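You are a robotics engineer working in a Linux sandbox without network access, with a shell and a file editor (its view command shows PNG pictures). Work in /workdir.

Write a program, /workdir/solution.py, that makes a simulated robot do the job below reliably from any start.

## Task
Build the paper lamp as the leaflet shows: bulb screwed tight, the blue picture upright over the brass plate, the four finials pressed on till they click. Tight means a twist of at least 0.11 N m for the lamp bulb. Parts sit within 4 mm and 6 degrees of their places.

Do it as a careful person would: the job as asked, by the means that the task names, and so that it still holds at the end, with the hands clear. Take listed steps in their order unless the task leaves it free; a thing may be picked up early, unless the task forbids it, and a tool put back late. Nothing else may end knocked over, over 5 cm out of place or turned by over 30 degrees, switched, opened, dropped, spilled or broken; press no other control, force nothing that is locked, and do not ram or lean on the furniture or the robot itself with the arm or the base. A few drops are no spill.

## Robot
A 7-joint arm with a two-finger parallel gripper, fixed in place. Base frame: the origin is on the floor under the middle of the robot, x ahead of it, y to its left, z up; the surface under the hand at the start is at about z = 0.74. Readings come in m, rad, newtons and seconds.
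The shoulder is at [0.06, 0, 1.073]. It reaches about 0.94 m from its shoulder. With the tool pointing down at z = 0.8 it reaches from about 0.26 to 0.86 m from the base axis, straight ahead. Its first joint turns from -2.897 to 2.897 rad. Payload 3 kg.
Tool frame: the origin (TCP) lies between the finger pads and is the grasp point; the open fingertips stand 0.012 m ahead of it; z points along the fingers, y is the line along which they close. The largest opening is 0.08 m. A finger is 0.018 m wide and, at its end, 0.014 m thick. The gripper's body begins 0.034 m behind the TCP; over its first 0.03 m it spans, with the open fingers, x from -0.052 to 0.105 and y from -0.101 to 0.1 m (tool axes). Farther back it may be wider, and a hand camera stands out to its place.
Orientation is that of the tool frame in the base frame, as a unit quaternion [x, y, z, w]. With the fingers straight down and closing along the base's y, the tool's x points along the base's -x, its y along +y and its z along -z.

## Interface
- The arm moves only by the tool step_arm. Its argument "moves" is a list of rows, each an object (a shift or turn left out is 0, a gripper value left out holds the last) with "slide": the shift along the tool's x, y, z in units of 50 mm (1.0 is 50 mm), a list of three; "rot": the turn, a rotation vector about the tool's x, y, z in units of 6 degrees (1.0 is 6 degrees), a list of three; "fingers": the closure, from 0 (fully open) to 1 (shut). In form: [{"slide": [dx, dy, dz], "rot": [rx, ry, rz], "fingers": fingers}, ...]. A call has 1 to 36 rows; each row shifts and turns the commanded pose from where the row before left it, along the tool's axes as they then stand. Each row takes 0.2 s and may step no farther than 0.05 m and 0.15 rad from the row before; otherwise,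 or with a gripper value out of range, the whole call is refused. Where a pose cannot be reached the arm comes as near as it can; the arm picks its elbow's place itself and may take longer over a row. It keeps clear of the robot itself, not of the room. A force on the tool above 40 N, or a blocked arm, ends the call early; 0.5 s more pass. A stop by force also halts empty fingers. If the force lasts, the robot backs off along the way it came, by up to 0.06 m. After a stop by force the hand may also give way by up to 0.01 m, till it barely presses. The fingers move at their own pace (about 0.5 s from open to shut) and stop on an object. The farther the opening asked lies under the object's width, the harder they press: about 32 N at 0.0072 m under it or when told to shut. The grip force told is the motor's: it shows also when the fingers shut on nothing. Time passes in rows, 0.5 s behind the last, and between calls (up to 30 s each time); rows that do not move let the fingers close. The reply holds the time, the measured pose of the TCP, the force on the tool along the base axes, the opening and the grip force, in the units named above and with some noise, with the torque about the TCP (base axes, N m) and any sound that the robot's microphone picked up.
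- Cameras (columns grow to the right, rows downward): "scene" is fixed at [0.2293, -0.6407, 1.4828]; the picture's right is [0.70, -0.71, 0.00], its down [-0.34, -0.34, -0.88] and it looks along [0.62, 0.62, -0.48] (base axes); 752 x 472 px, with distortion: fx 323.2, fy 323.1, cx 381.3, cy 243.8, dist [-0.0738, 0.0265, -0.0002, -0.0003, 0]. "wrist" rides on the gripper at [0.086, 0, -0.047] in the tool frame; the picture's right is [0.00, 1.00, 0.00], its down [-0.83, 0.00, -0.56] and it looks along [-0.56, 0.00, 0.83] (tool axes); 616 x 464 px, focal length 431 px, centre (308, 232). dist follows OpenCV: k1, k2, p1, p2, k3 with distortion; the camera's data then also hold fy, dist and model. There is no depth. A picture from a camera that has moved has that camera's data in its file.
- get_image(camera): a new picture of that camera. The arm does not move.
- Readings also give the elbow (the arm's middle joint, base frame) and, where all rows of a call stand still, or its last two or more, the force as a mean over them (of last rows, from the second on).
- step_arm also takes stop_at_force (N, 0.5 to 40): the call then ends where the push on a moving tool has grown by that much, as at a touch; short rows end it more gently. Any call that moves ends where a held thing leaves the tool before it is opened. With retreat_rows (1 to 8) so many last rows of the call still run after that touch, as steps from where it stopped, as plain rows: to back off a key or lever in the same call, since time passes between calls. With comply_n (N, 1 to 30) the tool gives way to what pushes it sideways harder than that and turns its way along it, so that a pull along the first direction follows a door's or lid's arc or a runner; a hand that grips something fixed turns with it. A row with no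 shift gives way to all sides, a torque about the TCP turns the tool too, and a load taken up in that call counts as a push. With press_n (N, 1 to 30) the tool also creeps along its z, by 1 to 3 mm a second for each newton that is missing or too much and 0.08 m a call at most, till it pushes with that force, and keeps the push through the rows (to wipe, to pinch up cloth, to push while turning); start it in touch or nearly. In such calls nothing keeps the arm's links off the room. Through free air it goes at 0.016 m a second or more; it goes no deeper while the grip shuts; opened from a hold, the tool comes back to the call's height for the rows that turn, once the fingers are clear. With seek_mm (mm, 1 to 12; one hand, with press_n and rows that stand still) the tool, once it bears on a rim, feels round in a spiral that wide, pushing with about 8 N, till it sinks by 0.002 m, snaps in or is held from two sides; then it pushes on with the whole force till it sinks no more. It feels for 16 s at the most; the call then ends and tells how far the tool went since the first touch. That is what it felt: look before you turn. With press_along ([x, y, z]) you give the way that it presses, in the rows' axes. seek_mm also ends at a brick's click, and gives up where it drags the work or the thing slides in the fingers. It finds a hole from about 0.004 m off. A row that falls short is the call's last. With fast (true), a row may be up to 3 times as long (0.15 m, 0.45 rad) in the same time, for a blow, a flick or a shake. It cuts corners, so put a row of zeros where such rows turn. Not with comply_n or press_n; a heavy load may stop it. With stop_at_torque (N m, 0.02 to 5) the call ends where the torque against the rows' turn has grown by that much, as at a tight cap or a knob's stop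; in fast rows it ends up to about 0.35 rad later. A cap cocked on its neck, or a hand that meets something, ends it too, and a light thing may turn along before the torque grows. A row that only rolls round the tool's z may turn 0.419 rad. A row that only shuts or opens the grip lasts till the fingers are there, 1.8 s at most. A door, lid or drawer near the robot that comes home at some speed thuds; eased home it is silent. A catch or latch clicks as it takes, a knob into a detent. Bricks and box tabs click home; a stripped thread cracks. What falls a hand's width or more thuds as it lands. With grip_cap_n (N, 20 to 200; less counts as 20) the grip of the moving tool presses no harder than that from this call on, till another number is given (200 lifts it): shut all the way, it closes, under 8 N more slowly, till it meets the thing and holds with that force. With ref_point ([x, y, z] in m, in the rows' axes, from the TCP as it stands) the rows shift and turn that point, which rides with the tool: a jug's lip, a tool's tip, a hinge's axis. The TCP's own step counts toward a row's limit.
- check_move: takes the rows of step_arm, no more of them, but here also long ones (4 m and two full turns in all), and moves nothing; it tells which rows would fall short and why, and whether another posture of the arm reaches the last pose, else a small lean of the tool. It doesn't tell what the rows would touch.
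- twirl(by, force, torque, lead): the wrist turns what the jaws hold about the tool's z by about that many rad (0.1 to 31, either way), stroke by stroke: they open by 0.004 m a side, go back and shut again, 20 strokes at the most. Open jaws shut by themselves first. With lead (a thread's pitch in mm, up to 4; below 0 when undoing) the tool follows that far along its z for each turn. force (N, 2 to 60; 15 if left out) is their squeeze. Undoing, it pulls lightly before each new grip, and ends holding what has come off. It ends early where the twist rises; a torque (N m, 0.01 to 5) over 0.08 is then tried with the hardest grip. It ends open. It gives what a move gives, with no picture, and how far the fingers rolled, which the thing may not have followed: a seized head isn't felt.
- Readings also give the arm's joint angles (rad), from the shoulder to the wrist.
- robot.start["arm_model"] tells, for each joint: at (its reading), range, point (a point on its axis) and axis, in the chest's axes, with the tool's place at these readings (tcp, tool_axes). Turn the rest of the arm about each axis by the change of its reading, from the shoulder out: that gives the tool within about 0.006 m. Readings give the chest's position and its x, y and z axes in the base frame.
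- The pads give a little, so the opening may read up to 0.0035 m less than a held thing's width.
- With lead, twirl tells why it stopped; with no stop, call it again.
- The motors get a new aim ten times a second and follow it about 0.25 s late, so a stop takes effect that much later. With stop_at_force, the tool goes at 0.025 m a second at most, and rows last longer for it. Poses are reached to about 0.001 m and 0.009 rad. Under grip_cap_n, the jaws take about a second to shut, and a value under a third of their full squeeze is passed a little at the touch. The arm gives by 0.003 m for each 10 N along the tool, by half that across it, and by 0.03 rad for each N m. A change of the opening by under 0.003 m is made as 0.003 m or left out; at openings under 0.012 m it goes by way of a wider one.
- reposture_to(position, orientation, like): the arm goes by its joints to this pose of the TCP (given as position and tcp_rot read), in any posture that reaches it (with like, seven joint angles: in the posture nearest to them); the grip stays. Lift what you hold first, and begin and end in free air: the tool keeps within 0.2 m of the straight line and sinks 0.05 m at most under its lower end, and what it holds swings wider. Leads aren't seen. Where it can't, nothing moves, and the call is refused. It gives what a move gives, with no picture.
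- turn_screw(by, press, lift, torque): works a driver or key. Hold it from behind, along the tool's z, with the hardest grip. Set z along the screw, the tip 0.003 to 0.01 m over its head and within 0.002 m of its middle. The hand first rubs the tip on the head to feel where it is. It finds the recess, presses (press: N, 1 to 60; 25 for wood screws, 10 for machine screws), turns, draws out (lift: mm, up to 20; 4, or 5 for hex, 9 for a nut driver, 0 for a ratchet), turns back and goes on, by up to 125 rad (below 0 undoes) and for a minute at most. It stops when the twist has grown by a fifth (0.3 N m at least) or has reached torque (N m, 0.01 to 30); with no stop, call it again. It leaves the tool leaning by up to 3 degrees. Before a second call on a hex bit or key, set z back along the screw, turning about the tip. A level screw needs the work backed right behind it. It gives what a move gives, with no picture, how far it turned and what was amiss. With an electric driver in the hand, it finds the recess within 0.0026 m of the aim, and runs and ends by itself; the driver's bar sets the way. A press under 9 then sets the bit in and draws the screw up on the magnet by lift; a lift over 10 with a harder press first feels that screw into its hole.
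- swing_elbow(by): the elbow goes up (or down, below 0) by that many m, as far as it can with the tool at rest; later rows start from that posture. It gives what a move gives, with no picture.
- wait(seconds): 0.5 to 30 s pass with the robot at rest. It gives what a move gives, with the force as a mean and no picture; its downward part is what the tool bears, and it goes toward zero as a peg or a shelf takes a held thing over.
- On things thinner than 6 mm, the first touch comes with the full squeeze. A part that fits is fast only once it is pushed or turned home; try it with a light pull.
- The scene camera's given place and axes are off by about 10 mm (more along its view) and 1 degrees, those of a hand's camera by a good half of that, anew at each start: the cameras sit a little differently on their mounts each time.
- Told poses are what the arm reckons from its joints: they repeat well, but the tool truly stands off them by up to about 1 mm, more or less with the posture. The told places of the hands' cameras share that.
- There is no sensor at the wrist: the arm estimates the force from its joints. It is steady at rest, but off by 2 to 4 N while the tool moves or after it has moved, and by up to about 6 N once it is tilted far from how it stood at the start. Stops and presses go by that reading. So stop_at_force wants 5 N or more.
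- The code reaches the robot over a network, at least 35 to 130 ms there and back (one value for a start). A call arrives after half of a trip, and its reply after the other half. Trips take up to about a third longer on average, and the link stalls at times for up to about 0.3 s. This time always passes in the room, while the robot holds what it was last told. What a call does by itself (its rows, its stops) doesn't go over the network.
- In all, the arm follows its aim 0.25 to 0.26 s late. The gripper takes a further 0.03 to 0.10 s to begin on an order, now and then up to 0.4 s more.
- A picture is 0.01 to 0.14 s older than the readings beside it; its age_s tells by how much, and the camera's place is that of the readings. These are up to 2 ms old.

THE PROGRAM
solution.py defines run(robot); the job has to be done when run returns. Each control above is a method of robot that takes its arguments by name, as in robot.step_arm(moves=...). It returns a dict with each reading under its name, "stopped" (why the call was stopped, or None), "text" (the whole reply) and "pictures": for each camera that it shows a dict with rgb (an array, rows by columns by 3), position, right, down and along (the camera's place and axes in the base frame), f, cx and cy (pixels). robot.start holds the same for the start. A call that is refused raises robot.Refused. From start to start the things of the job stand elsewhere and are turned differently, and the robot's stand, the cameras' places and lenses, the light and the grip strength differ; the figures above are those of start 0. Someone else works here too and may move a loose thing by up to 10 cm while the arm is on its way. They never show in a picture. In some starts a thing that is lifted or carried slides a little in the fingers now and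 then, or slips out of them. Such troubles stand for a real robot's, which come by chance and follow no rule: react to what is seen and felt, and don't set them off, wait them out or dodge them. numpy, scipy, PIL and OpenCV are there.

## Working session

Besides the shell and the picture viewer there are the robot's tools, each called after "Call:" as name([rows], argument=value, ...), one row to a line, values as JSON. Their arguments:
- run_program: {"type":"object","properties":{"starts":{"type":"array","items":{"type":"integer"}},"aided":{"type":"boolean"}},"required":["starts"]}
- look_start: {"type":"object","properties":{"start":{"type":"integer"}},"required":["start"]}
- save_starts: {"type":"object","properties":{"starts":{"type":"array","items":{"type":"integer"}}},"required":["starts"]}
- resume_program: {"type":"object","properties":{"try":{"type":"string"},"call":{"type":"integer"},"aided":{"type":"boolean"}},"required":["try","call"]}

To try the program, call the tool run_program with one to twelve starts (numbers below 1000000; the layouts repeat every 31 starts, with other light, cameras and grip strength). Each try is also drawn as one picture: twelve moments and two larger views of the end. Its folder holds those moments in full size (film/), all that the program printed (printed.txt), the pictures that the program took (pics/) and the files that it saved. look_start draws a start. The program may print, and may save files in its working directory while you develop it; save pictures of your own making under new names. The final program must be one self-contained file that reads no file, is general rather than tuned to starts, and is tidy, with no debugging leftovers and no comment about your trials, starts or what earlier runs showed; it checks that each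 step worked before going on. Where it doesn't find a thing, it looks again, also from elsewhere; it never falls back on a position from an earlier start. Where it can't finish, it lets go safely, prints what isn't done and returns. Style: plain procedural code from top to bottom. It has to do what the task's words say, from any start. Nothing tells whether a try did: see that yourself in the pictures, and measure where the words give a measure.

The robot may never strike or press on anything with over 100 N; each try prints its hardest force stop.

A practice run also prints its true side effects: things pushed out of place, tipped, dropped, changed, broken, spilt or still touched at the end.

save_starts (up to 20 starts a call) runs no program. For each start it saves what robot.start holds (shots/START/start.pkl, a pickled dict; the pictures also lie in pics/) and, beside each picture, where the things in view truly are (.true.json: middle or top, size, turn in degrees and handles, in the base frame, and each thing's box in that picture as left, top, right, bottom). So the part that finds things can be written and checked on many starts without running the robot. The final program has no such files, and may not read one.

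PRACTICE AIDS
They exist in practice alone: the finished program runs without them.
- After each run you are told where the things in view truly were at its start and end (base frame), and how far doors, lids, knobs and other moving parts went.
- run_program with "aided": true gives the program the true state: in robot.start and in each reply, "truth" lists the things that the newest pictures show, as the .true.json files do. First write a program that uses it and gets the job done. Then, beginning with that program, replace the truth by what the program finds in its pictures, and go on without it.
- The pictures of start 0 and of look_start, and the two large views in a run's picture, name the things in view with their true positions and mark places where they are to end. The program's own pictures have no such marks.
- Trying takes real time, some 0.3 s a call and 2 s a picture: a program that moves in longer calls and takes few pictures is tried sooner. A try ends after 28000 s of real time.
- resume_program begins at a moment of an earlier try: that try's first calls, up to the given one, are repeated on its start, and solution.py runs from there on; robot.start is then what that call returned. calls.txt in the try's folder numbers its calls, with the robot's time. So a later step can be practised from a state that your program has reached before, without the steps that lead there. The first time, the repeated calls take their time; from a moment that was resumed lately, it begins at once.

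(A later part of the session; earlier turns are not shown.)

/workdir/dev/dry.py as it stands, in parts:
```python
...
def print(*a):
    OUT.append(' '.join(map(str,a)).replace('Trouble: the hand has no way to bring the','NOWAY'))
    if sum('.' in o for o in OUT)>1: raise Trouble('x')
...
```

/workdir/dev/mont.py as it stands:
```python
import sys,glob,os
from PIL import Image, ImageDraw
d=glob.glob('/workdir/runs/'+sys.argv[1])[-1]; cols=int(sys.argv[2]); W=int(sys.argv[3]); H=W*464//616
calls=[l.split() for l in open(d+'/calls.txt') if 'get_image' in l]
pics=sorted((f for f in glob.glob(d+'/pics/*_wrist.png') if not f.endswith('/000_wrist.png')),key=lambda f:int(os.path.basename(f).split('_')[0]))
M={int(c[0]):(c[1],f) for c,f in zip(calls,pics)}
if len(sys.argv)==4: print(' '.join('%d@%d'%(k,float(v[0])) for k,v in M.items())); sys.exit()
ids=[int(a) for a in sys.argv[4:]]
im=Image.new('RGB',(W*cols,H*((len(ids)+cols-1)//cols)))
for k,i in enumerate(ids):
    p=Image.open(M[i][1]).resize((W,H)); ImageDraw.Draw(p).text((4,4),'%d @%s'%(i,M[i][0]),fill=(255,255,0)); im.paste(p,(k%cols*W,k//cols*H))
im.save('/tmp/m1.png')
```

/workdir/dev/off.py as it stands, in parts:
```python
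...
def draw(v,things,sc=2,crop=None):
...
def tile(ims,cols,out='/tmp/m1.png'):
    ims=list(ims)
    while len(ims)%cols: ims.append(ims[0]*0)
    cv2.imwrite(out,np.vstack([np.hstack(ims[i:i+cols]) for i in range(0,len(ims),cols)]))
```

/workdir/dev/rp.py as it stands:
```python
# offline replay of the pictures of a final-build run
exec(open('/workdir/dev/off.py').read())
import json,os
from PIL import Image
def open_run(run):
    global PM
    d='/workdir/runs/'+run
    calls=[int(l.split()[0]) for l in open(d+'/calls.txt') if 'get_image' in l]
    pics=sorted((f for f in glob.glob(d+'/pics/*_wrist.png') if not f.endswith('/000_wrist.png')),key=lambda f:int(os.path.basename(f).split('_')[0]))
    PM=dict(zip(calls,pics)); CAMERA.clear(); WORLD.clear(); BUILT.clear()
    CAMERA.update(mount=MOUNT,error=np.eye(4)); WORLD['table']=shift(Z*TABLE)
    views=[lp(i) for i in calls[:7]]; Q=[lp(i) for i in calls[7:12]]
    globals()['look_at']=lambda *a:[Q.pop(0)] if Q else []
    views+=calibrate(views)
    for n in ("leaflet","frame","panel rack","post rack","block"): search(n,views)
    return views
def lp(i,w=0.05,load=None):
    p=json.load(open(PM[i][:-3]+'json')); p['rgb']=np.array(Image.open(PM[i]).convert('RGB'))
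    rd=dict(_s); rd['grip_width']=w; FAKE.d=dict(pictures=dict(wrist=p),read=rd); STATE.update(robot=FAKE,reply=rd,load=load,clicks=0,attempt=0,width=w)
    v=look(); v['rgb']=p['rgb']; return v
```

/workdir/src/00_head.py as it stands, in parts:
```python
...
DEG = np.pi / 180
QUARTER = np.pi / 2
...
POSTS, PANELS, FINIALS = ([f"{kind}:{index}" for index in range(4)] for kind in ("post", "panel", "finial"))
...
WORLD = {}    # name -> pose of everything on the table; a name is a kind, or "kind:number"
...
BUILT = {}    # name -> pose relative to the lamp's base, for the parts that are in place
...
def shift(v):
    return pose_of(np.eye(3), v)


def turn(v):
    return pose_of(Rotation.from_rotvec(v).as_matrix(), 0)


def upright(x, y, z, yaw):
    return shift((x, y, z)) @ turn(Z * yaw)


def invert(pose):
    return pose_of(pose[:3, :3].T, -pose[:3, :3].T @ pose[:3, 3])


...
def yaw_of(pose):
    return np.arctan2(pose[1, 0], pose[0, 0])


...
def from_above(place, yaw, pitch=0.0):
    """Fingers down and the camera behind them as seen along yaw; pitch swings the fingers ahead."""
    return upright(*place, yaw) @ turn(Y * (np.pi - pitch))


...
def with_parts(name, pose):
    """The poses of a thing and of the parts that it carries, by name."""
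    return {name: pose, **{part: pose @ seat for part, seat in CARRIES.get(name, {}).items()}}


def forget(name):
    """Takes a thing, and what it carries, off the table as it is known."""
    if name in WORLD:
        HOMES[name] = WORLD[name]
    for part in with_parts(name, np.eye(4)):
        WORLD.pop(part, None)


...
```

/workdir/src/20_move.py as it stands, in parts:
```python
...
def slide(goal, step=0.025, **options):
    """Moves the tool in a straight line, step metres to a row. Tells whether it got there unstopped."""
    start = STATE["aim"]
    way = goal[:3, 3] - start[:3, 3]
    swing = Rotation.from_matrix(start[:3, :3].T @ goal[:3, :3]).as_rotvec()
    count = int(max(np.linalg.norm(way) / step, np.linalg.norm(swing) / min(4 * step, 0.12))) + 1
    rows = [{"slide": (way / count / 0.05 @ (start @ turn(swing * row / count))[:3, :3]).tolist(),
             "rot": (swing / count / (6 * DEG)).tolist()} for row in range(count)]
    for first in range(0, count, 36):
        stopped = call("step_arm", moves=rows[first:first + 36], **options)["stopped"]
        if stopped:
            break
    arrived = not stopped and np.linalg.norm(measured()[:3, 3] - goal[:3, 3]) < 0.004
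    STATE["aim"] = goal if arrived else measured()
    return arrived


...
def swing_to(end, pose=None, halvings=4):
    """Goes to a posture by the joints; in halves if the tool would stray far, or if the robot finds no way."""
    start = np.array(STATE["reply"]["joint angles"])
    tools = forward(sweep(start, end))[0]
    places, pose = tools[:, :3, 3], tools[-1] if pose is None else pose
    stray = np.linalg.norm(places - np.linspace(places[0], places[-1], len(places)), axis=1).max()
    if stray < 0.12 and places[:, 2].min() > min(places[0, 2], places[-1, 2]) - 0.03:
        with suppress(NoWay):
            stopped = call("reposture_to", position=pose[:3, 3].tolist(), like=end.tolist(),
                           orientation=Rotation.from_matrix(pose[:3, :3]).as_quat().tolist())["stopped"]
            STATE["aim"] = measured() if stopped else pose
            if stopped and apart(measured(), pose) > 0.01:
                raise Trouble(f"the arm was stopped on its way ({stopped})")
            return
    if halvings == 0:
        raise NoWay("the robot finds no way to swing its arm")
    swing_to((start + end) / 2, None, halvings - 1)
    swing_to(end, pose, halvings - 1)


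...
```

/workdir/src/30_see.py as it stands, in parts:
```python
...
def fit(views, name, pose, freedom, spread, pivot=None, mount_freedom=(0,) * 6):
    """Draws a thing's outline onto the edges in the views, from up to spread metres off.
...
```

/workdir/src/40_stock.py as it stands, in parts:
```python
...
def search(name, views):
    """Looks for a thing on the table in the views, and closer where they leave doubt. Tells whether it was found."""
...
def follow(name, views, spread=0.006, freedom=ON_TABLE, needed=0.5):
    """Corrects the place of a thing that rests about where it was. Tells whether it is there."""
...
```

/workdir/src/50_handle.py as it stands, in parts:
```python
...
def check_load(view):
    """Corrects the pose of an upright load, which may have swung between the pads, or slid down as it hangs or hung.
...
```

```bash
cd /workdir; cut -c1-150 runs/072_start581/log.txt | grep -E "follow|search|PRINT|TAKE|PUT|enter"; cat src/*.py > solution.py; awk 'length>120' solution.py | wc -l; python3 -m pyflakes solution.py 2>&1 | head; python3 -c "import ast;ast.parse(open('solution.py').read())"; mkdir -p keep/src_073; cp src/*.py keep/src_073/; cp solution.py keep/final_073.py; md5sum solution.py
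```

```text
 938.1 TAKE finial:3 at [767.25 297.22 749.  ] lean 0 skew 90 w 50
 944.4 follow finial:3 False [(0.45, 80)] 
 944.4 PRINT Trouble: the finial is not where it should be.
 971.0 follow base True [(0.77, 3662)] 
 979.0 follow finial:3 False [(0.63, 44)] 
 979.0 search finial:3 True [(0.87, 356), (0.86, 354), (0.86, 354)] [764.28 306.55 749.  ]
 979.0 TAKE finial:3 at [764.28 306.55 749.  ] lean 0 skew 90 w 50
 988.6 follow finial:3 True [(0.53, 95)] 
 994.7 PUT DOWN [636.71 253.14 749.  ]
1008.6 follow finial:3 True [(0.81, 148)] 
1008.6 TAKE finial:3 at [637.18 254.96 749.  ] lean 0 skew 0 w 34
1018.8 follow finial:3 True [(0.8, 152)] 
1034.3 follow base True [(0.69, 727)] 
1043.2 enter True 2.4
1049.3 PRINT ['bulb', 'post:0', 'post:1', 'post:2', 'post:3', 'panel:0', 'panel:1', 'panel:2', 'panel:3', 'frame', 'finial:0', 'finial:1', 'finial:2',
0
python3.13: No module named pyflakes
0073b6030aea9fee4f5494c4a8fc61de  solution.py
```

Call:
run_program(starts=[582,583,584,585,586,587,588,589,590,591,592,593])

```text
start 582: the program ran to its end; ended at 1094 s after 622 calls; force stops 1, the hardest at 42 N; side effects: none; picture: runs/073_start582/film.png
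truly, at the start (base frame, m): paper lamp base middle [0.699, 0.164, 0.767], turned 39.0 degrees; lamp post middle [0.7, 0.515, 0.847], turned 0.0 degrees; lamp post middle [0.7, 0.465, 0.847], turned -90.0 degrees; lamp post middle [0.7, 0.415, 0.847], turned 90.0 degrees; lamp post middle [0.7, 0.365, 0.847], turned 180.0 degrees; white lattice panel middle [0.713, -0.12, 0.825], turned -90.0 degrees; white lattice panel middle [0.663, -0.12, 0.825], turned -90.0 degrees; white lattice panel middle [0.617, -0.12, 0.825], turned -90.0 degrees; blue picture panel middle [0.563, -0.12, 0.825], turned -90.0 degrees; lamp top frame middle [0.522, 0.572, 0.769], turned -94.0 degrees; lamp bulb middle [0.501, -0.204, 0.755], turned 9.0 degrees; brass finial middle [0.753, 0.017, 0.749], turned 18.0 degrees; brass finial middle [0.425, 0.283, 0.749], turned 115.0 degrees; brass finial middle [0.583, 0.003, 0.749], turned 121.0 degrees; brass finial middle [0.439, 0.086, 0.749], turned -1.0 degrees
truly, at the end (base frame, m): paper lamp base middle [0.699, 0.164, 0.767], turned 39.0 degrees; lamp post middle [0.614, 0.173, 0.857], turned -50.0 degrees; lamp post middle [0.708, 0.249, 0.857], turned -141.0 degrees; lamp post middle [0.69, 0.079, 0.857], turned 39.0 degrees; lamp post middle [0.783, 0.155, 0.857], turned 129.0 degrees; white lattice panel middle [0.746, 0.202, 0.853], turned 129.0 degrees; white lattice panel middle [0.662, 0.211, 0.853], turned -141.0 degrees; white lattice panel middle [0.653, 0.125, 0.853], turned -51.0 degrees; blue picture panel middle [0.736, 0.117, 0.853], turned 39.0 degrees; lamp top frame middle [0.699, 0.165, 0.963], turned -141.0 degrees; lamp bulb middle [0.699, 0.164, 0.807], turned 124.0 degrees; brass finial middle [0.783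, 0.155, 0.962], turned -48.0 degrees; brass finial middle [0.69, 0.079, 0.962], turned -110.0 degrees; brass finial middle [0.614, 0.173, 0.962], turned 153.0 degrees; brass finial middle [0.708, 0.249, 0.962], turned 103.0 degrees; paper lamp leaflet middle [0.933, 0.214, 0.873], turned -90.0 degrees
Trouble: the panel has slid in the fingers.
Trouble: the finial is not fast in its seat.
The lamp is built.

start 583: the program ran to its end; ended at 886 s after 498 calls; force stops 0; side effects: none; picture: runs/073_start583/film.png
truly, at the start (base frame, m): paper lamp base middle [0.566, 0.188, 0.767], turned 25.0 degrees; lamp post middle [0.7, 0.465, 0.847], turned 0.0 degrees; lamp post middle [0.7, 0.415, 0.847], turned -90.0 degrees; lamp post middle [0.7, 0.365, 0.847], turned 90.0 degrees; lamp post middle [0.7, 0.315, 0.847], turned 180.0 degrees; white lattice panel middle [0.713, -0.17, 0.825], turned -90.0 degrees; white lattice panel middle [0.663, -0.17, 0.825], turned -90.0 degrees; white lattice panel middle [0.617, -0.17, 0.825], turned -90.0 degrees; blue picture panel middle [0.563, -0.17, 0.825], turned -90.0 degrees; lamp top frame middle [0.541, 0.504, 0.769], turned -153.0 degrees; lamp bulb middle [0.468, 0.006, 0.755], turned 173.0 degrees; brass finial middle [0.528, -0.064, 0.749], turned 161.0 degrees; brass finial middle [0.775, -0.083, 0.749], turned 56.0 degrees; brass finial middle [0.625, 0.01, 0.749], turned -125.0 degrees; brass finial middle [0.777, 0.087, 0.749], turned 159.0 degrees
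truly, at the end (base frame, m): paper lamp base middle [0.565, 0.188, 0.767], turned 25.0 degrees; lamp post middle [0.536, 0.108, 0.857], turned 25.0 degrees; lamp post middle [0.486, 0.217, 0.857], turned -63.0 degrees; lamp post middle [0.645, 0.158, 0.857], turned 115.0 degrees; lamp post middle [0.595, 0.268, 0.857], turned -155.0 degrees; white lattice panel middle [0.621, 0.212, 0.853], turned 115.0 degrees; white lattice panel middle [0.541, 0.243, 0.853], turned -155.0 degrees; white lattice panel middle [0.512, 0.163, 0.853], turned -65.0 degrees; blue picture panel middle [0.591, 0.133, 0.853], turned 25.0 degrees; lamp top frame middle [0.565, 0.188, 0.963], turned -155.0 degrees; lamp bulb middle [0.565, 0.188, 0.807], turned -69.0 degrees; brass finial middle [0.595, 0.268, 0.962], turned 112.0 degrees; brass finial middle [0.536, 0.108, 0.962], turned -59.0 degrees; brass finial middle [0.486, 0.217, 0.962], turned 143.0 degrees; brass finial middle [0.645, 0.158, 0.962], turned -96.0 degrees
The lamp is built.

start 584: the program ran to its end; ended at 927 s after 476 calls; force stops 0; side effects: none; picture: runs/073_start584/film.png
truly, at the start (base frame, m): paper lamp base middle [0.76, 0.009, 0.767], turned 48.0 degrees; lamp post middle [0.75, 0.365, 0.847], turned 0.0 degrees; lamp post middle [0.75, 0.315, 0.847], turned -90.0 degrees; lamp post middle [0.75, 0.265, 0.847], turned 90.0 degrees; lamp post middle [0.75, 0.215, 0.847], turned 180.0 degrees; white lattice panel middle [0.763, -0.27, 0.825], turned -90.0 degrees; white lattice panel middle [0.713, -0.27, 0.825], turned -90.0 degrees; white lattice panel middle [0.667, -0.27, 0.825], turned -90.0 degrees; blue picture panel middle [0.613, -0.27, 0.825], turned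 -90.0 degrees; lamp top frame middle [0.612, 0.293, 0.769], turned 171.0 degrees; lamp bulb middle [0.587, -0.03, 0.755], turned 52.0 degrees; brass finial middle [0.612, 0.129, 0.749], turned 94.0 degrees; brass finial middle [0.475, 0.065, 0.749], turned -32.0 degrees; brass finial middle [0.483, -0.049, 0.749], turned -142.0 degrees; brass finial middle [0.685, -0.147, 0.749], turned -169.0 degrees
truly, at the end (base frame, m): paper lamp base middle [0.726, 0.009, 0.767], turned 56.0 degrees; lamp post middle [0.643, -0.008, 0.857], turned -34.0 degrees; lamp post middle [0.709, 0.093, 0.858], turned -123.0 degrees; lamp post middle [0.743, -0.074, 0.858], turned 57.0 degrees; lamp post middle [0.81, 0.026, 0.857], turned 146.0 degrees; white lattice panel middle [0.76, 0.059, 0.853], turned 146.0 degrees; white lattice panel middle [0.677, 0.043, 0.853], turned -123.0 degrees; white lattice panel middle [0.694, -0.041, 0.853], turned -34.0 degrees; blue picture panel middle [0.777, -0.024, 0.853], turned 57.0 degrees; lamp top frame middle [0.726, 0.01, 0.963], turned 57.0 degrees; lamp bulb middle [0.726, 0.009, 0.807], turned 126.0 degrees; brass finial middle [0.643, -0.008, 0.962], turned -125.0 degrees; brass finial middle [0.743, -0.074, 0.962], turned -98.0 degrees; brass finial middle [0.709, 0.093, 0.962], turned 104.0 degrees; brass finial middle [0.81, 0.026, 0.962], turned -47.0 degrees
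The lamp is built.

start 585: the program ran to its end; ended at 995 s after 549 calls; force stops 0; side effects: none; picture: runs/073_start585/film.png
truly, at the start (base frame, m): paper lamp base middle [0.838, 0.08, 0.767], turned 59.0 degrees; lamp post middle [0.8, 0.415, 0.847], turned 0.0 degrees; lamp post middle [0.8, 0.365, 0.847], turned -90.0 degrees; lamp post middle [0.8, 0.315, 0.847], turned 90.0 degrees; lamp post middle [0.8, 0.265, 0.847], turned 180.0 degrees; white lattice panel middle [0.813, -0.22, 0.825], turned -90.0 degrees; white lattice panel middle [0.763, -0.22, 0.825], turned -90.0 degrees; white lattice panel middle [0.717, -0.22, 0.825], turned -90.0 degrees; blue picture panel middle [0.663, -0.22, 0.825], turned -90.0 degrees; lamp top frame middle [0.638, 0.404, 0.769], turned -143.0 degrees; lamp bulb middle [0.666, -0.064, 0.755], turned 53.0 degrees; brass finial middle [0.538, 0.196, 0.749], turned 152.0 degrees; brass finial middle [0.645, 0.02, 0.749], turned -62.0 degrees; brass finial middle [0.544, 0.024, 0.749], turned -82.0 degrees; brass finial middle [0.634, 0.12, 0.749], turned 154.0 degrees
truly, at the end (base frame, m): paper lamp base middle [0.726, 0.078, 0.767], turned 52.0 degrees; lamp post middle [0.641, 0.068, 0.857], turned -38.0 degrees; lamp post middle [0.715, 0.163, 0.858], turned -129.0 degrees; lamp post middle [0.735, -0.007, 0.858], turned 51.0 degrees; lamp post middle [0.809, 0.088, 0.857], turned 142.0 degrees; white lattice panel middle [0.678, 0.115, 0.853], turned -128.0 degrees; white lattice panel middle [0.763, 0.124, 0.853], turned 142.0 degrees; white lattice panel middle [0.688, 0.031, 0.853], turned -39.0 degrees; blue picture panel middle [0.771, 0.04, 0.853], turned 52.0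 degrees; lamp top frame middle [0.725, 0.078, 0.963], turned -128.0 degrees; lamp bulb middle [0.726, 0.078, 0.807], turned 97.0 degrees; brass finial middle [0.735, -0.007, 0.962], turned -100.0 degrees; brass finial middle [0.809, 0.088, 0.962], turned -111.0 degrees; brass finial middle [0.714, 0.163, 0.962], turned 138.0 degrees; brass finial middle [0.641, 0.068, 0.962], turned -146.0 degrees
Trouble: the fingers did not get hold of the finial.
The lamp is built.

start 586: the program ran to its end; ended at 807 s after 438 calls; force stops 0; side effects: none; picture: runs/073_start586/film.png
truly, at the start (base frame, m): paper lamp base middle [0.545, 0.078, 0.767], turned 64.0 degrees; lamp post middle [0.7, 0.465, 0.847], turned 0.0 degrees; lamp post middle [0.7, 0.415, 0.847], turned -90.0 degrees; lamp post middle [0.7, 0.365, 0.847], turned 90.0 degrees; lamp post middle [0.7, 0.315, 0.847], turned 180.0 degrees; white lattice panel middle [0.713, -0.17, 0.825], turned -90.0 degrees; white lattice panel middle [0.663, -0.17, 0.825], turned -90.0 degrees; white lattice panel middle [0.617, -0.17, 0.825], turned -90.0 degrees; blue picture panel middle [0.563, -0.17, 0.825], turned -90.0 degrees; lamp top frame middle [0.532, 0.469, 0.769], turned -180.0 degrees; lamp bulb middle [0.809, 0.046, 0.755], turned 4.0 degrees; brass finial middle [0.604, 0.26, 0.749], turned -18.0 degrees; brass finial middle [0.689, 0.213, 0.749], turned -110.0 degrees; brass finial middle [0.485, 0.281, 0.749], turned 1.0 degrees; brass finial middle [0.73, 0.264, 0.749], turned 142.0 degrees
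truly, at the end (base frame, m): paper lamp base middle [0.545, 0.078, 0.767], turned 64.0 degrees; lamp post middle [0.464, 0.05, 0.857], turned -26.0 degrees; lamp post middle [0.518, 0.158, 0.858], turned -116.0 degrees; lamp post middle [0.572, -0.003, 0.858], turned 63.0 degrees; lamp post middle [0.625, 0.104, 0.857], turned 153.0 degrees; white lattice panel middle [0.572, 0.131, 0.853], turned 153.0 degrees; white lattice panel middle [0.517, 0.024, 0.853], turned -27.0 degrees; white lattice panel middle [0.491, 0.103, 0.853], turned -117.0 degrees; blue picture panel middle [0.599, 0.049, 0.853], turned 63.0 degrees; lamp top frame middle [0.544, 0.077, 0.963], turned 64.0 degrees; lamp bulb middle [0.545, 0.078, 0.807], turned 50.0 degrees; brass finial middle [0.464, 0.05, 0.962], turned -114.0 degrees; brass finial middle [0.518, 0.158, 0.962], turned 123.0 degrees; brass finial middle [0.572, -0.003, 0.962], turned -64.0 degrees; brass finial middle [0.625, 0.104, 0.962], turned -47.0 degrees
The lamp is built.

start 587: the program ran to its end; ended at 961 s after 506 calls; force stops 1, the hardest at 40 N; side effects: none; picture: runs/073_start587/film.png
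truly, at the start (base frame, m): paper lamp base middle [0.729, 0.096, 0.767], turned 100.0 degrees; lamp post middle [0.7, 0.465, 0.847], turned 0.0 degrees; lamp post middle [0.7, 0.415, 0.847], turned -90.0 degrees; lamp post middle [0.7, 0.365, 0.847], turned 90.0 degrees; lamp post middle [0.7, 0.315, 0.847], turned 180.0 degrees; white lattice panel middle [0.713, -0.17, 0.825], turned -90.0 degrees; white lattice panel middle [0.663, -0.17, 0.825], turned -90.0 degrees; white lattice panel middle [0.617, -0.17, 0.825], turned -90.0 degrees; blue picture panel middle [0.563, -0.17, 0.825], turned -90.0 degrees; lamp top frame middle [0.558, 0.44, 0.769], turned 93.0 degrees; lamp bulb middle [0.459, 0.021, 0.755], turned 161.0 degrees; brass finial middle [0.688, -0.072, 0.749], turned 41.0 degrees; brass finial middle [0.416, 0.3, 0.749], turned 40.0 degrees; brass finial middle [0.502, 0.119, 0.749], turned 108.0 degrees; brass finial middle [0.747, 0.236, 0.749], turned 144.0 degrees
truly, at the end (base frame, m): paper lamp base middle [0.65, 0.138, 0.767], turned 93.0 degrees; lamp post middle [0.593, 0.075, 0.857], turned 1.0 degrees; lamp post middle [0.587, 0.194, 0.858], turned -87.0 degrees; lamp post middle [0.713, 0.081, 0.858], turned 94.0 degrees; lamp post middle [0.707, 0.201, 0.857], turned -177.0 degrees; white lattice panel middle [0.647, 0.198, 0.853], turned -177.0 degrees; white lattice panel middle [0.653, 0.078, 0.853], turned 3.0 degrees; white lattice panel middle [0.59, 0.135, 0.853], turned -87.0 degrees; blue picture panel middle [0.71, 0.14, 0.853], turned 93.0 degrees; lamp top frame middle [0.65, 0.138, 0.963], turned 93.0 degrees; lamp bulb middle [0.65, 0.138, 0.807], turned -100.0 degrees; brass finial middle [0.593, 0.075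, 0.962], turned -144.0 degrees; brass finial middle [0.707, 0.201, 0.962], turned 89.0 degrees; brass finial middle [0.587, 0.194, 0.962], turned 87.0 degrees; brass finial middle [0.712, 0.081, 0.962], turned -117.0 degrees
The lamp is built.

start 588: the program ran to its end; ended at 994 s after 545 calls; force stops 0; side effects: none; picture: runs/073_start588/film.png
truly, at the start (base frame, m): paper lamp base middle [0.611, 0.192, 0.767], turned 21.0 degrees; lamp post middle [0.75, 0.465, 0.847], turned 0.0 degrees; lamp post middle [0.75, 0.415, 0.847], turned -90.0 degrees; lamp post middle [0.75, 0.365, 0.847], turned 90.0 degrees; lamp post middle [0.75, 0.315, 0.847], turned 180.0 degrees; white lattice panel middle [0.763, -0.17, 0.825], turned -90.0 degrees; white lattice panel middle [0.713, -0.17, 0.825], turned -90.0 degrees; white lattice panel middle [0.667, -0.17, 0.825], turned -90.0 degrees; blue picture panel middle [0.613, -0.17, 0.825], turned -90.0 degrees; lamp top frame middle [0.614, 0.449, 0.769], turned 51.0 degrees; lamp bulb middle [0.654, 0.006, 0.755], turned 78.0 degrees; brass finial middle [0.831, 0.171, 0.749], turned -7.0 degrees; brass finial middle [0.465, -0.039, 0.749], turned -60.0 degrees; brass finial middle [0.477, 0.282, 0.749], turned 71.0 degrees; brass finial middle [0.588, -0.037, 0.749], turned 143.0 degrees
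truly, at the end (base frame, m): paper lamp base middle [0.611, 0.192, 0.767], turned 21.0 degrees; lamp post middle [0.533, 0.227, 0.857], turned -69.0 degrees; lamp post middle [0.576, 0.114, 0.858], turned 21.0 degrees; lamp post middle [0.645, 0.27, 0.858], turned -159.0 degrees; lamp post middle [0.688, 0.157, 0.857], turned 111.0 degrees; white lattice panel middle [0.667, 0.213, 0.853], turned 111.0 degrees; white lattice panel middle [0.59, 0.248, 0.853], turned -159.0 degrees; white lattice panel middle [0.555, 0.17, 0.853], turned -69.0 degrees; blue picture panel middle [0.632, 0.136, 0.853], turned 21.0 degrees; lamp top frame middle [0.611, 0.192, 0.963], turned 21.0 degrees; lamp bulb middle [0.611, 0.192, 0.807], turned 86.0 degrees; brass finial middle [0.688, 0.157, 0.962], turned 45.0 degrees; brass finial middle [0.645, 0.27, 0.962], turned 110.0 degrees; brass finial middle [0.576, 0.114, 0.962], turned -101.0 degrees; brass finial middle [0.533, 0.227, 0.962], turned -45.0 degrees
Trouble: the finial slipped out of the fingers.
Trouble: the finial slipped out of the fingers.
The lamp is built.

start 589: the program ran to its end; ended at 818 s after 453 calls; force stops 0; side effects: none; picture: runs/073_start589/film.png
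truly, at the start (base frame, m): paper lamp base middle [0.605, -0.013, 0.767], turned 91.0 degrees; lamp post middle [0.7, 0.365, 0.847], turned 0.0 degrees; lamp post middle [0.7, 0.315, 0.847], turned -90.0 degrees; lamp post middle [0.7, 0.265, 0.847], turned 90.0 degrees; lamp post middle [0.7, 0.215, 0.847], turned 180.0 degrees; white lattice panel middle [0.713, -0.27, 0.825], turned -90.0 degrees; white lattice panel middle [0.663, -0.27, 0.825], turned -90.0 degrees; white lattice panel middle [0.617, -0.27, 0.825], turned -90.0 degrees; blue picture panel middle [0.563, -0.27, 0.825], turned -90.0 degrees; lamp top frame middle [0.549, 0.401, 0.769], turned -4.0 degrees; lamp bulb middle [0.487, -0.247, 0.755], turned -71.0 degrees; brass finial middle [0.454, 0.196, 0.749], turned -39.0 degrees; brass finial middle [0.567, 0.148, 0.749], turned 143.0 degrees; brass finial middle [0.68, 0.107, 0.749], turned -169.0 degrees; brass finial middle [0.488, -0.082, 0.749], turned -15.0 degrees
truly, at the end (base frame, m): paper lamp base middle [0.605, -0.012, 0.767], turned 90.0 degrees; lamp post middle [0.665, 0.048, 0.858], turned -179.0 degrees; lamp post middle [0.545, 0.048, 0.857], turned -90.0 degrees; lamp post middle [0.665, -0.072, 0.857], turned 91.0 degrees; lamp post middle [0.545, -0.072, 0.858], turned 0.0 degrees; white lattice panel middle [0.605, 0.047, 0.853], turned -180.0 degrees; white lattice panel middle [0.544, -0.013, 0.853], turned -90.0 degrees; white lattice panel middle [0.605, -0.073, 0.853], turned 0.0 degrees; blue picture panel middle [0.666, -0.012, 0.853], turned 90.0 degrees; lamp top frame middle [0.605, -0.012, 0.963], turned -90.0 degrees; lamp bulb middle [0.605, -0.012, 0.807], turned 95.0 degrees; brass finial middle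 [0.545, 0.048, 0.962], turned 116.0 degrees; brass finial middle [0.545, -0.072, 0.962], turned -88.0 degrees; brass finial middle [0.665, -0.072, 0.962], turned -122.0 degrees; brass finial middle [0.665, 0.048, 0.962], turned 119.0 degrees
The lamp is built.

start 590: the program ran to its end; ended at 933 s after 521 calls; force stops 0; side effects: none; picture: runs/073_start590/film.png
truly, at the start (base frame, m): paper lamp base middle [0.729, -0.036, 0.767], turned -73.0 degrees; lamp post middle [0.8, 0.415, 0.847], turned 0.0 degrees; lamp post middle [0.8, 0.365, 0.847], turned -90.0 degrees; lamp post middle [0.8, 0.315, 0.847], turned 90.0 degrees; lamp post middle [0.8, 0.265, 0.847], turned 180.0 degrees; white lattice panel middle [0.813, -0.22, 0.825], turned -90.0 degrees; white lattice panel middle [0.763, -0.22, 0.825], turned -90.0 degrees; white lattice panel middle [0.717, -0.22, 0.825], turned -90.0 degrees; blue picture panel middle [0.663, -0.22, 0.825], turned -90.0 degrees; lamp top frame middle [0.678, 0.466, 0.769], turned -74.0 degrees; lamp bulb middle [0.574, 0.203, 0.755], turned 163.0 degrees; brass finial middle [0.717, 0.186, 0.749], turned -13.0 degrees; brass finial middle [0.586, 0.278, 0.749], turned 26.0 degrees; brass finial middle [0.558, 0.01, 0.749], turned -64.0 degrees; brass finial middle [0.619, 0.115, 0.749], turned 31.0 degrees
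truly, at the end (base frame, m): paper lamp base middle [0.725, -0.031, 0.767], turned -81.0 degrees; lamp post middle [0.656, 0.019, 0.857], turned -81.0 degrees; lamp post middle [0.675, -0.1, 0.858], turned 9.0 degrees; lamp post middle [0.775, 0.038, 0.858], turned -171.0 degrees; lamp post middle [0.794, -0.081, 0.857], turned 100.0 degrees; white lattice panel middle [0.716, 0.028, 0.853], turned -171.0 degrees; white lattice panel middle [0.784, -0.021, 0.853], turned 99.0 degrees; white lattice panel middle [0.734, -0.09, 0.853], turned 9.0 degrees; blue picture panel middle [0.665, -0.04, 0.853], turned -81.0 degrees; lamp top frame middle [0.725, -0.031, 0.963], turned -81.0 degrees; lamp bulb middle [0.725, -0.031, 0.807], turned 86.0 degrees; brass finial middle [0.794, -0.081, 0.962], turned -56.0 degrees; brass finial middle [0.775, 0.039, 0.962], turned 104.0 degrees; brass finial middle [0.656, 0.019, 0.962], turned 114.0 degrees; brass finial middle [0.675, -0.1, 0.962], turned -132.0 degrees
Trouble: the frame slipped out of the fingers.
The lamp is built.

start 591: the program ran to its end; ended at 848 s after 465 calls; force stops 0; side effects: none; picture: runs/073_start591/film.png
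truly, at the start (base frame, m): paper lamp base middle [0.614, 0.057, 0.767], turned 178.0 degrees; lamp post middle [0.75, 0.365, 0.847], turned 0.0 degrees; lamp post middle [0.75, 0.315, 0.847], turned -90.0 degrees; lamp post middle [0.75, 0.265, 0.847], turned 90.0 degrees; lamp post middle [0.75, 0.215, 0.847], turned 180.0 degrees; white lattice panel middle [0.763, -0.27, 0.825], turned -90.0 degrees; white lattice panel middle [0.713, -0.27, 0.825], turned -90.0 degrees; white lattice panel middle [0.667, -0.27, 0.825], turned -90.0 degrees; blue picture panel middle [0.613, -0.27, 0.825], turned -90.0 degrees; lamp top frame middle [0.589, 0.359, 0.769], turned 117.0 degrees; lamp bulb middle [0.736, -0.055, 0.755], turned 132.0 degrees; brass finial middle [0.829, 0.019, 0.749], turned -104.0 degrees; brass finial middle [0.481, -0.205, 0.749], turned -84.0 degrees; brass finial middle [0.802, -0.196, 0.749], turned 126.0 degrees; brass finial middle [0.643, -0.114, 0.749], turned 92.0 degrees
truly, at the end (base frame, m): paper lamp base middle [0.613, 0.057, 0.767], turned 178.0 degrees; lamp post middle [0.555, 0.119, 0.858], turned -90.0 degrees; lamp post middle [0.551, -0.001, 0.857], turned 0.0 degrees; lamp post middle [0.671, -0.005, 0.858], turned 88.0 degrees; lamp post middle [0.675, 0.115, 0.857], turned 179.0 degrees; white lattice panel middle [0.554, 0.059, 0.853], turned -92.0 degrees; white lattice panel middle [0.612, -0.003, 0.853], turned -2.0 degrees; white lattice panel middle [0.674, 0.055, 0.853], turned 88.0 degrees; blue picture panel middle [0.614, 0.117, 0.853], turned 178.0 degrees; lamp top frame middle [0.613, 0.057, 0.963], turned 178.0 degrees; brass finial middle [0.675, 0.115, 0.962], turned 115.0 degrees; brass finial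 middle [0.551, -0.001, 0.962], turned -115.0 degrees; brass finial middle [0.555, 0.119, 0.962], turned 147.0 degrees; brass finial middle [0.671, -0.005, 0.962], turned -58.0 degrees
The lamp is built.

start 592: the program ran to its end; ended at 926 s after 506 calls; force stops 0; side effects: none; picture: runs/073_start592/film.png
truly, at the start (base frame, m): paper lamp base middle [0.77, 0.043, 0.767], turned -98.0 degrees; lamp post middle [0.75, 0.515, 0.847], turned 0.0 degrees; lamp post middle [0.75, 0.465, 0.847], turned -90.0 degrees; lamp post middle [0.75, 0.415, 0.847], turned 90.0 degrees; lamp post middle [0.75, 0.365, 0.847], turned 180.0 degrees; white lattice panel middle [0.763, -0.12, 0.825], turned -90.0 degrees; white lattice panel middle [0.713, -0.12, 0.825], turned -90.0 degrees; white lattice panel middle [0.667, -0.12, 0.825], turned -90.0 degrees; blue picture panel middle [0.613, -0.12, 0.825], turned -90.0 degrees; lamp top frame middle [0.607, 0.472, 0.769], turned 61.0 degrees; lamp bulb middle [0.546, 0.084, 0.755], turned 146.0 degrees; brass finial middle [0.764, 0.18, 0.749], turned -160.0 degrees; brass finial middle [0.727, 0.244, 0.749], turned -5.0 degrees; brass finial middle [0.496, -0.064, 0.749], turned 4.0 degrees; brass finial middle [0.467, -0.125, 0.749], turned 86.0 degrees
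truly, at the end (base frame, m): paper lamp base middle [0.72, 0.074, 0.767], turned -91.0 degrees; lamp post middle [0.658, 0.015, 0.857], turned -1.0 degrees; lamp post middle [0.661, 0.135, 0.858], turned -91.0 degrees; lamp post middle [0.778, 0.012, 0.858], turned 89.0 degrees; lamp post middle [0.781, 0.133, 0.857], turned 179.0 degrees; white lattice panel middle [0.721, 0.133, 0.853], turned 179.0 degrees; white lattice panel middle [0.779, 0.073, 0.853], turned 89.0 degrees; white lattice panel middle [0.717, 0.013, 0.853], turned -2.0 degrees; blue picture panel middle [0.659, 0.076, 0.853], turned -91.0 degrees; lamp top frame middle [0.72, 0.074, 0.963], turned 89.0 degrees; brass finial middle [0.781, 0.133, 0.962], turned -71.0 degrees; brass finial middle [0.661, 0.135, 0.962], turned 81.0 degrees; brass finial middle [0.778, 0.012, 0.962], turned -89.0 degrees; brass finial middle [0.658, 0.015, 0.962], turned -112.0 degrees; paper lamp leaflet middle [0.984, 0.197, 0.873], turned -92.0 degrees
The lamp is built.

start 593: the program ran to its end; ended at 1007 s after 585 calls; force stops 0; side effects: none; picture: runs/073_start593/film.png
truly, at the start (base frame, m): paper lamp base middle [0.693, 0.157, 0.767], turned -81.0 degrees; lamp post middle [0.75, 0.515, 0.847], turned 0.0 degrees; lamp post middle [0.75, 0.465, 0.847], turned -90.0 degrees; lamp post middle [0.75, 0.415, 0.847], turned 90.0 degrees; lamp post middle [0.75, 0.365, 0.847], turned 180.0 degrees; white lattice panel middle [0.763, -0.12, 0.825], turned -90.0 degrees; white lattice panel middle [0.713, -0.12, 0.825], turned -90.0 degrees; white lattice panel middle [0.667, -0.12, 0.825], turned -90.0 degrees; blue picture panel middle [0.613, -0.12, 0.825],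 turned -90.0 degrees; lamp top frame middle [0.604, 0.4, 0.769], turned -97.0 degrees; lamp bulb middle [0.491, 0.069, 0.755], turned -37.0 degrees; brass finial middle [0.818, 0.192, 0.749], turned 28.0 degrees; brass finial middle [0.52, 0.209, 0.749], turned -46.0 degrees; brass finial middle [0.55, 0.081, 0.749], turned 116.0 degrees; brass finial middle [0.463, 0.39, 0.749], turned -140.0 degrees
truly, at the end (base frame, m): paper lamp base middle [0.693, 0.157, 0.767], turned -83.0 degrees; lamp post middle [0.641, 0.09, 0.857], turned 7.0 degrees; lamp post middle [0.625, 0.209, 0.858], turned -83.0 degrees; lamp post middle [0.76, 0.105, 0.857], turned 97.0 degrees; lamp post middle [0.744, 0.224, 0.857], turned -173.0 degrees; white lattice panel middle [0.752, 0.165, 0.853], turned 98.0 degrees; white lattice panel middle [0.684, 0.216, 0.853], turned -173.0 degrees; white lattice panel middle [0.699, 0.098, 0.853], turned 7.0 degrees; blue picture panel middle [0.633, 0.15, 0.853], turned -83.0 degrees; lamp top frame middle [0.684, 0.196, 0.981], turned -83.0 degrees; brass finial middle [0.536, 0.287, 0.749], turned 90.0 degrees; brass finial middle [0.52, 0.209, 0.749], turned -46.0 degrees; brass finial middle [0.55, 0.081, 0.749], turned 116.0 degrees; brass finial middle [0.463, 0.39, 0.749], turned -140.0 degrees
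Trouble: the frame is not fast in its seat.
Trouble: the next part is not to be seen, or not to be got at.
Trouble: the next part is not to be seen, or not to be got at.
Trouble: the next part is not to be seen, or not to be got at.
Trouble: the next part is not to be seen, or not to be got at.
Trouble: the next part is not to be seen, or not to be got at.
Not done: the frame is not in place; the finial 0 is not in place; the finial 1 is not in place; the finial 2 is not in place; the finial 3 is not in place.
```

```bash
cd /workdir; python3 dev/mont.py 073_start593 4 400 | tail -1 | cut -c1-900; sed -n 355,430p runs/073_start593/calls.txt | tr '\n' ';' | sed 's/step_arm/st/g; s/reposture_to/repo/g'
```

```text
5@8 8@11 11@14 14@18 17@21 20@23 23@27 26@31 29@39 32@44 35@49 38@53 41@89 44@93 47@97 51@109 64@131 68@139 77@152 89@170 93@174 102@272 110@282 121@299 125@305 134@318 145@336 149@342 158@355 169@374 173@379 182@393 193@411 201@422 206@431 215@453 220@460 228@472 233@480 242@502 247@507 255@519 260@527 269@548 274@557 282@569 287@576 296@597 301@604 305@609 313@620 385@709 388@713 391@718 394@723 397@730 400@733 403@736 406@739 409@743 412@746 415@750 418@758 421@761 424@765 427@770 430@774 433@784 436@787 439@791 442@794 445@798 448@801 451@805 454@812 457@815 460@819 463@824 466@828 469@839 472@842 475@846 478@849 481@853 484@855 487@859 490@867 493@870 496@873 499@879 502@883 505@894 508@898 511@901 514@905 517@908 520@911 523@915 526@922 529@926 532@929 535@935 538@938 541@947 544@950 547@954 550@957 553@960 556@963 559@967 562@973 565@976 568@980 571@984 574@988 578@997 581@1000 58
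355 669.1 s st;356 670.1 s st;357 670.9 s st;358 671.6 s st;359 672.4 s st;360 674.8 s st;361 675.9 s st;362 676.7 s st;363 677.5 s st;364 678.2 s st;365 679.0 s st;366 681.5 s st;367 682.7 s st;368 683.7 s st;369 684.5 s st;370 685.2 s st;371 686.0 s st;372 688.3 s st;373 689.5 s st;374 690.5 s st;375 691.2 s st;376 692.0 s st;377 692.8 s st;378 695.3 s st;379 696.9 s st;380 702.4 s st;381 703.4 s st;382 705.0 s st;383 708.2 s repo;384 709.5 s wait;385 709.5 s get_image;386 712.0 s repo;387 713.3 s wait;388 713.4 s get_image;389 717.5 s repo;390 718.8 s wait;391 718.8 s get_image;392 721.6 s repo;393 722.9 s wait;394 723.0 s get_image;395 728.7 s repo;396 729.9 s wait;397 730.0 s get_image;398 731.9 s repo;399 733.2 s wait;400 733.3 s get_image;401 735.4 s repo;402 736.7 s wait;403 736.7 s get_image;404 738.3 s repo;405 739.5 s wait;406 739.6 s get_image;407 742.1 s repo;408 743.3 s wait;409 743.4 s get_image;410 745.6 s repo;411 746.8 s wait;412 746.9 s get_image;413 749.5 s repo;414 750.7 s wait;415 750.8 s get_image;416 756.7 s repo;417 758.0 s wait;418 758.0 s get_image;419 759.8 s repo;420 761.1 s wait;421 761.1 s get_image;422 763.7 s repo;423 765.0 s wait;424 765.0 s get_image;425 769.1 s repo;426 770.4 s wait;427 770.4 s get_image;428 773.2 s repo;429 774.5 s wait;430 774.6 s get_image;
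```

View /workdir/runs/073_start593/film.png

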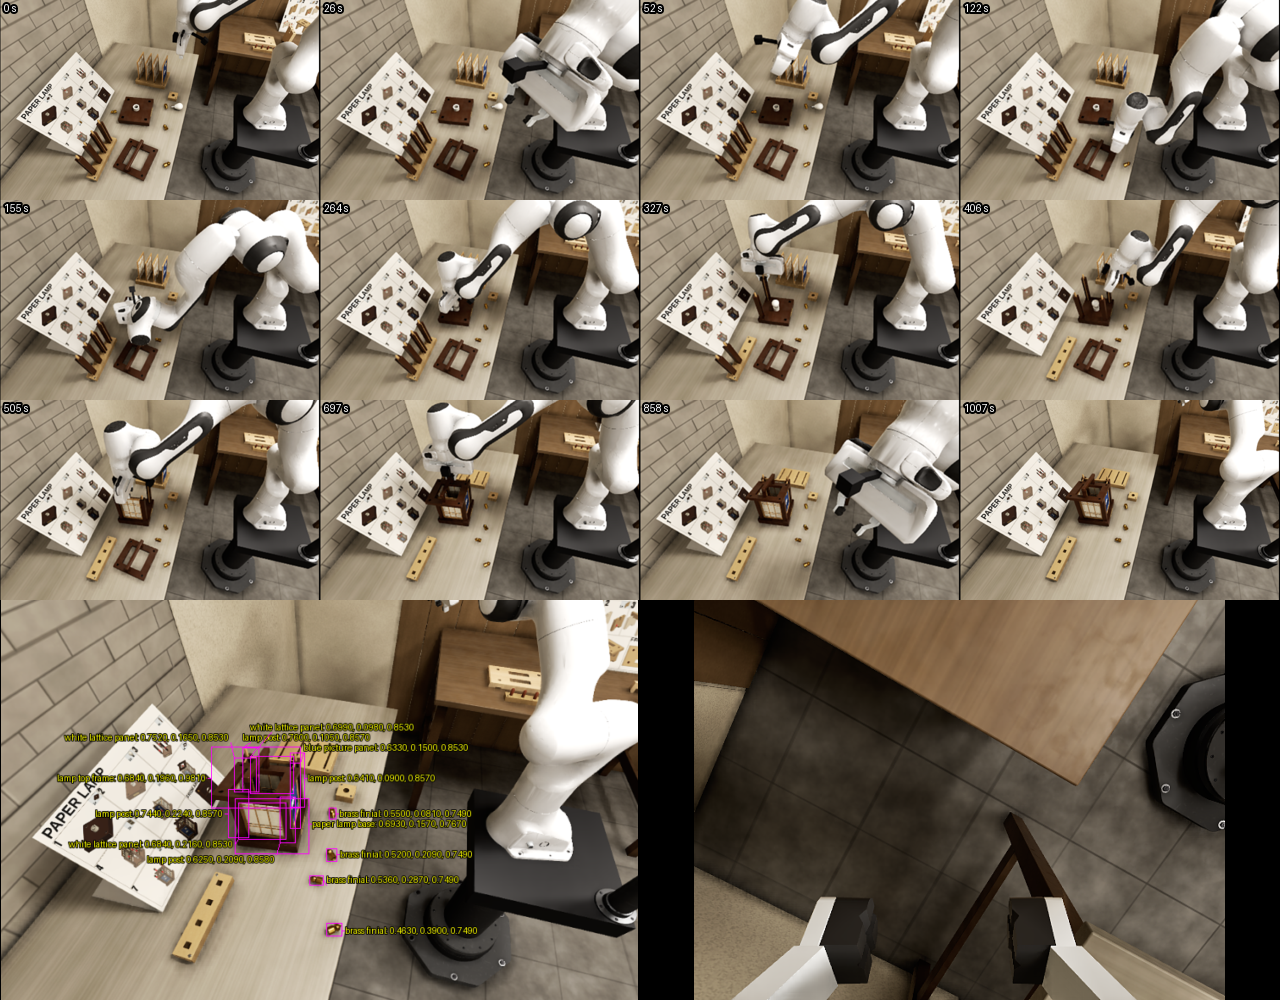

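```bash
cd /workdir; python3 dev/mont.py 073_start593 3 600 301 305 313 385 388 391 >/dev/null; sed -n 297,322p runs/073_start593/calls.txt | tr '\n' ';' | sed 's/step_arm/st/g; s/reposture_to/repo/g'
```

```text
297 598.8 s st;298 600.2 s st;299 603.4 s repo;300 604.7 s wait;301 604.7 s get_image;302 606.1 s st;303 608.4 s repo;304 609.6 s wait;305 609.7 s get_image;306 610.8 s st;307 613.0 s st;308 613.9 s st;309 615.6 s st;310 617.9 s st;311 619.6 s repo;312 620.9 s wait;313 620.9 s get_image;314 622.5 s st;315 623.3 s st;316 624.1 s st;317 624.9 s st;318 628.2 s st;319 629.4 s st;320 630.2 s st;321 630.9 s st;322 631.7 s st;
```

View /tmp/m1.png

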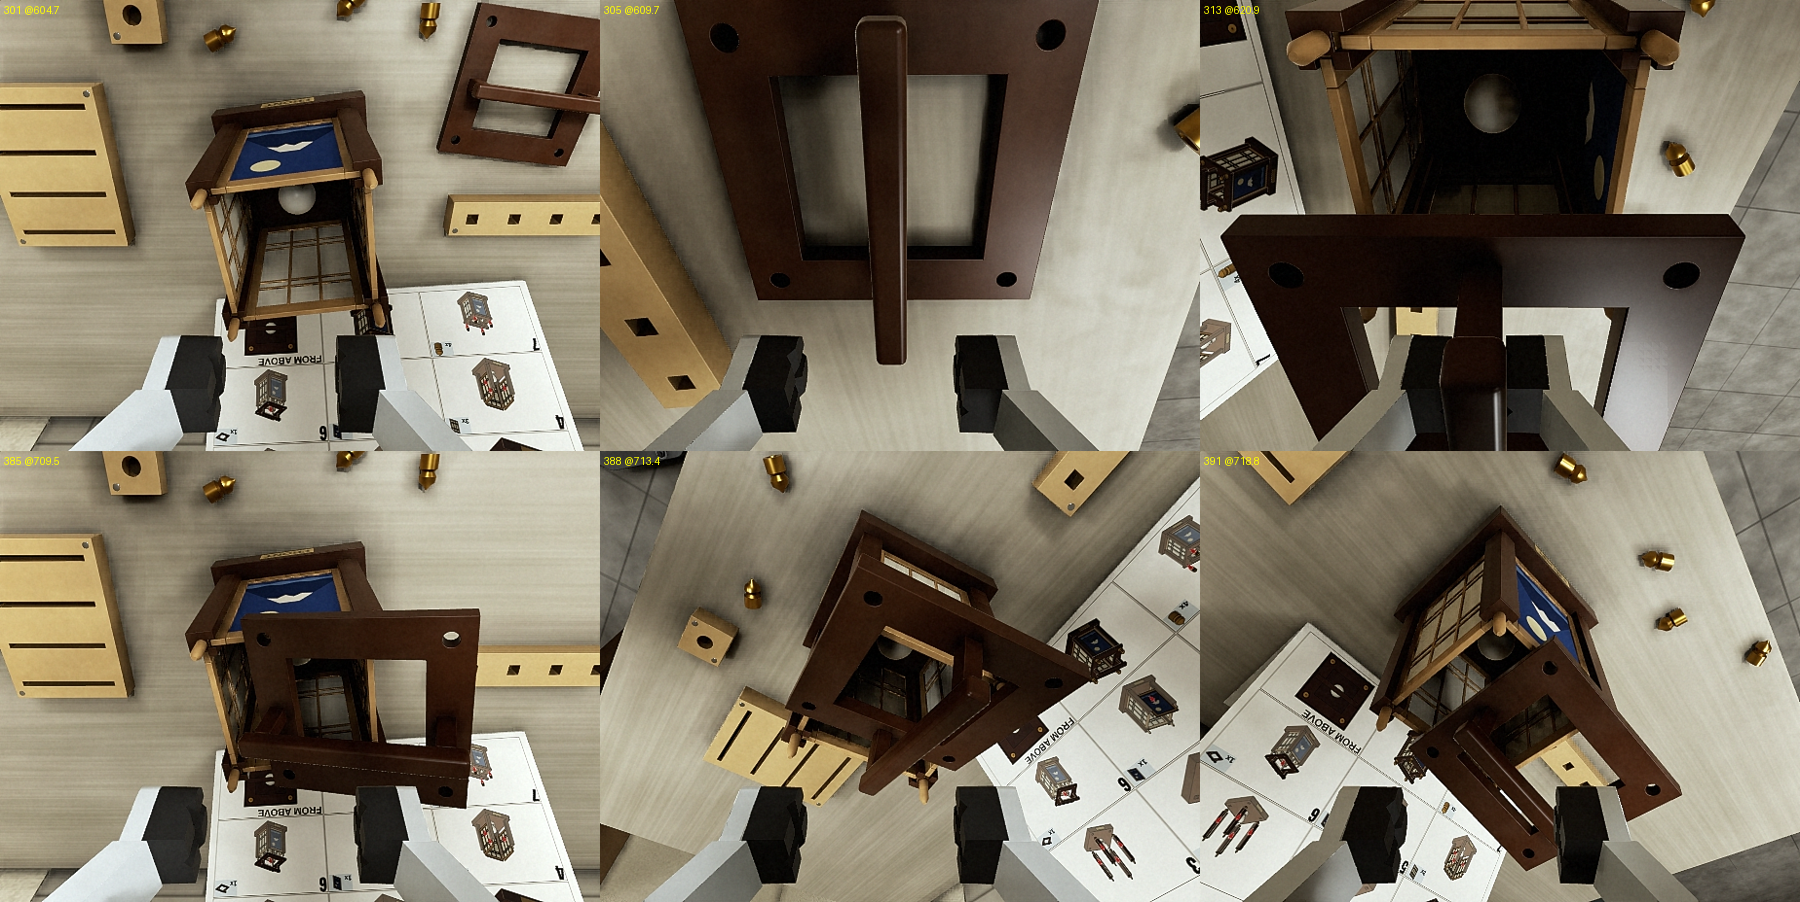

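```bash
cd /workdir; cat > /tmp/a.py <<'EOF'
exec(open('/workdir/dev/rp.py').read())
V=open_run('073_start593'); F0=WORLD['frame']; print('frame',F0[:3,3]*1000,yaw_of(F0)/DEG)
v=lp(305,0.04); print(follow('frame',[v]),WORLD['frame'][:3,3]*1000,(invert(v['tool'])@WORLD['frame']).round(3), v['tool'][:3,3])
forget('frame'); WORLD['base']=upright(0.693,0.157,0.773,-81*DEG)
corners=[turn(Z*s*QUARTER)@shift((-0.06,-0.06,0)) for s in range(4)]; sides=[turn(Z*s*QUARTER)@shift((0,-0.06,0)) for s in range(4)]
BUILT.update({'bulb':shift(Z*0.001),**dict(zip(POSTS,corners)),**dict(zip(PANELS,sides))}); WORLD.update(with_parts('base',WORLD['base']))
held=invert(from_above(Z*0.048,0)); v=lp(313,0.013,('frame',held)); tool=v['tool']; print('tool',tool.round(3)); print(check_load(v))
R=[]
for dx in np.arange(-0.05,0.051,0.01):
  for a in range(-40,41,10):
    p=tool@turn(Y*a*DEG)@shift(X*dx)@held
    r=fit([v],'frame',p,(0.005,0.0003,0.002,0.002,0.1,0.0005),0.01,tool); R.append((r[1],r[2],r[0]))
R.sort(key=lambda r:-r[0]*r[1])
for s,l,p in R[:4]:
    d=invert(tool)@p@invert(held); print(round(s,2),int(l),d[:3,3]*1000,Rotation.from_matrix(d[:3,:3]).as_rotvec()/DEG)
tile([draw(v,[('frame',R[0][2])],sc=1.3),draw(v,[('frame',tool@held)],sc=1.3)],2)
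import re
S={}
for f in sorted(glob.glob('/workdir/runs/0[2-5]*/log.txt')):
    for l in open(f):
        m=re.search(r'load (\w+)\S* (\[\(.*?\)\])',l)
        if m: S.setdefault(m[1],[]).append(max(a for a,b in eval(m[2])))
for k,s in S.items(): print(k,len(s),np.histogram(s,np.arange(0,1.11,0.1)-1e-6)[0])
EOF
python3 /tmp/a.py
```

```text
frame [605.4766 397.4544 739.9831] 82.4161686017165
False [605.4766 397.4544 739.9831] [[-1.    -0.004 -0.     0.007]
 [-0.004  1.    -0.    -0.002]
 [ 0.    -0.    -1.     0.113]
 [ 0.     0.     0.     1.   ]] [0.604  0.4042 0.8527]
tool [[ 0.131 -0.991  0.     0.691]
 [-0.991 -0.131 -0.004  0.161]
 [ 0.004  0.    -1.     1.03 ]
 [ 0.     0.     0.     1.   ]]
False
0.85 848 [-54.6564  -0.103    0.3902] [-0.0494  0.0877  0.0087]
0.84 848 [-54.6344  -0.0939   0.3628] [-0.0453  0.0233  0.0162]
0.84 847 [-54.6254  -0.0936   0.3491] [-0.0444 -0.0013  0.0199]
0.84 846 [-54.6427  -0.1032   0.3725] [-0.0495  0.055   0.0127]
bulb 142 [  0   2   0   0   2   5   5   2   3   3 120]
post 572 [  1   0   3   3   4   3   6  57 209 284   2]
panel 701 [  0   0   0   3   0   1  11   9  42 285 350]
frame 111 [ 0  0  0  0  2  4  3  3 36 63  0]
finial 504 [  0   0   2   5   7  18  85 210 104  54  19]
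```

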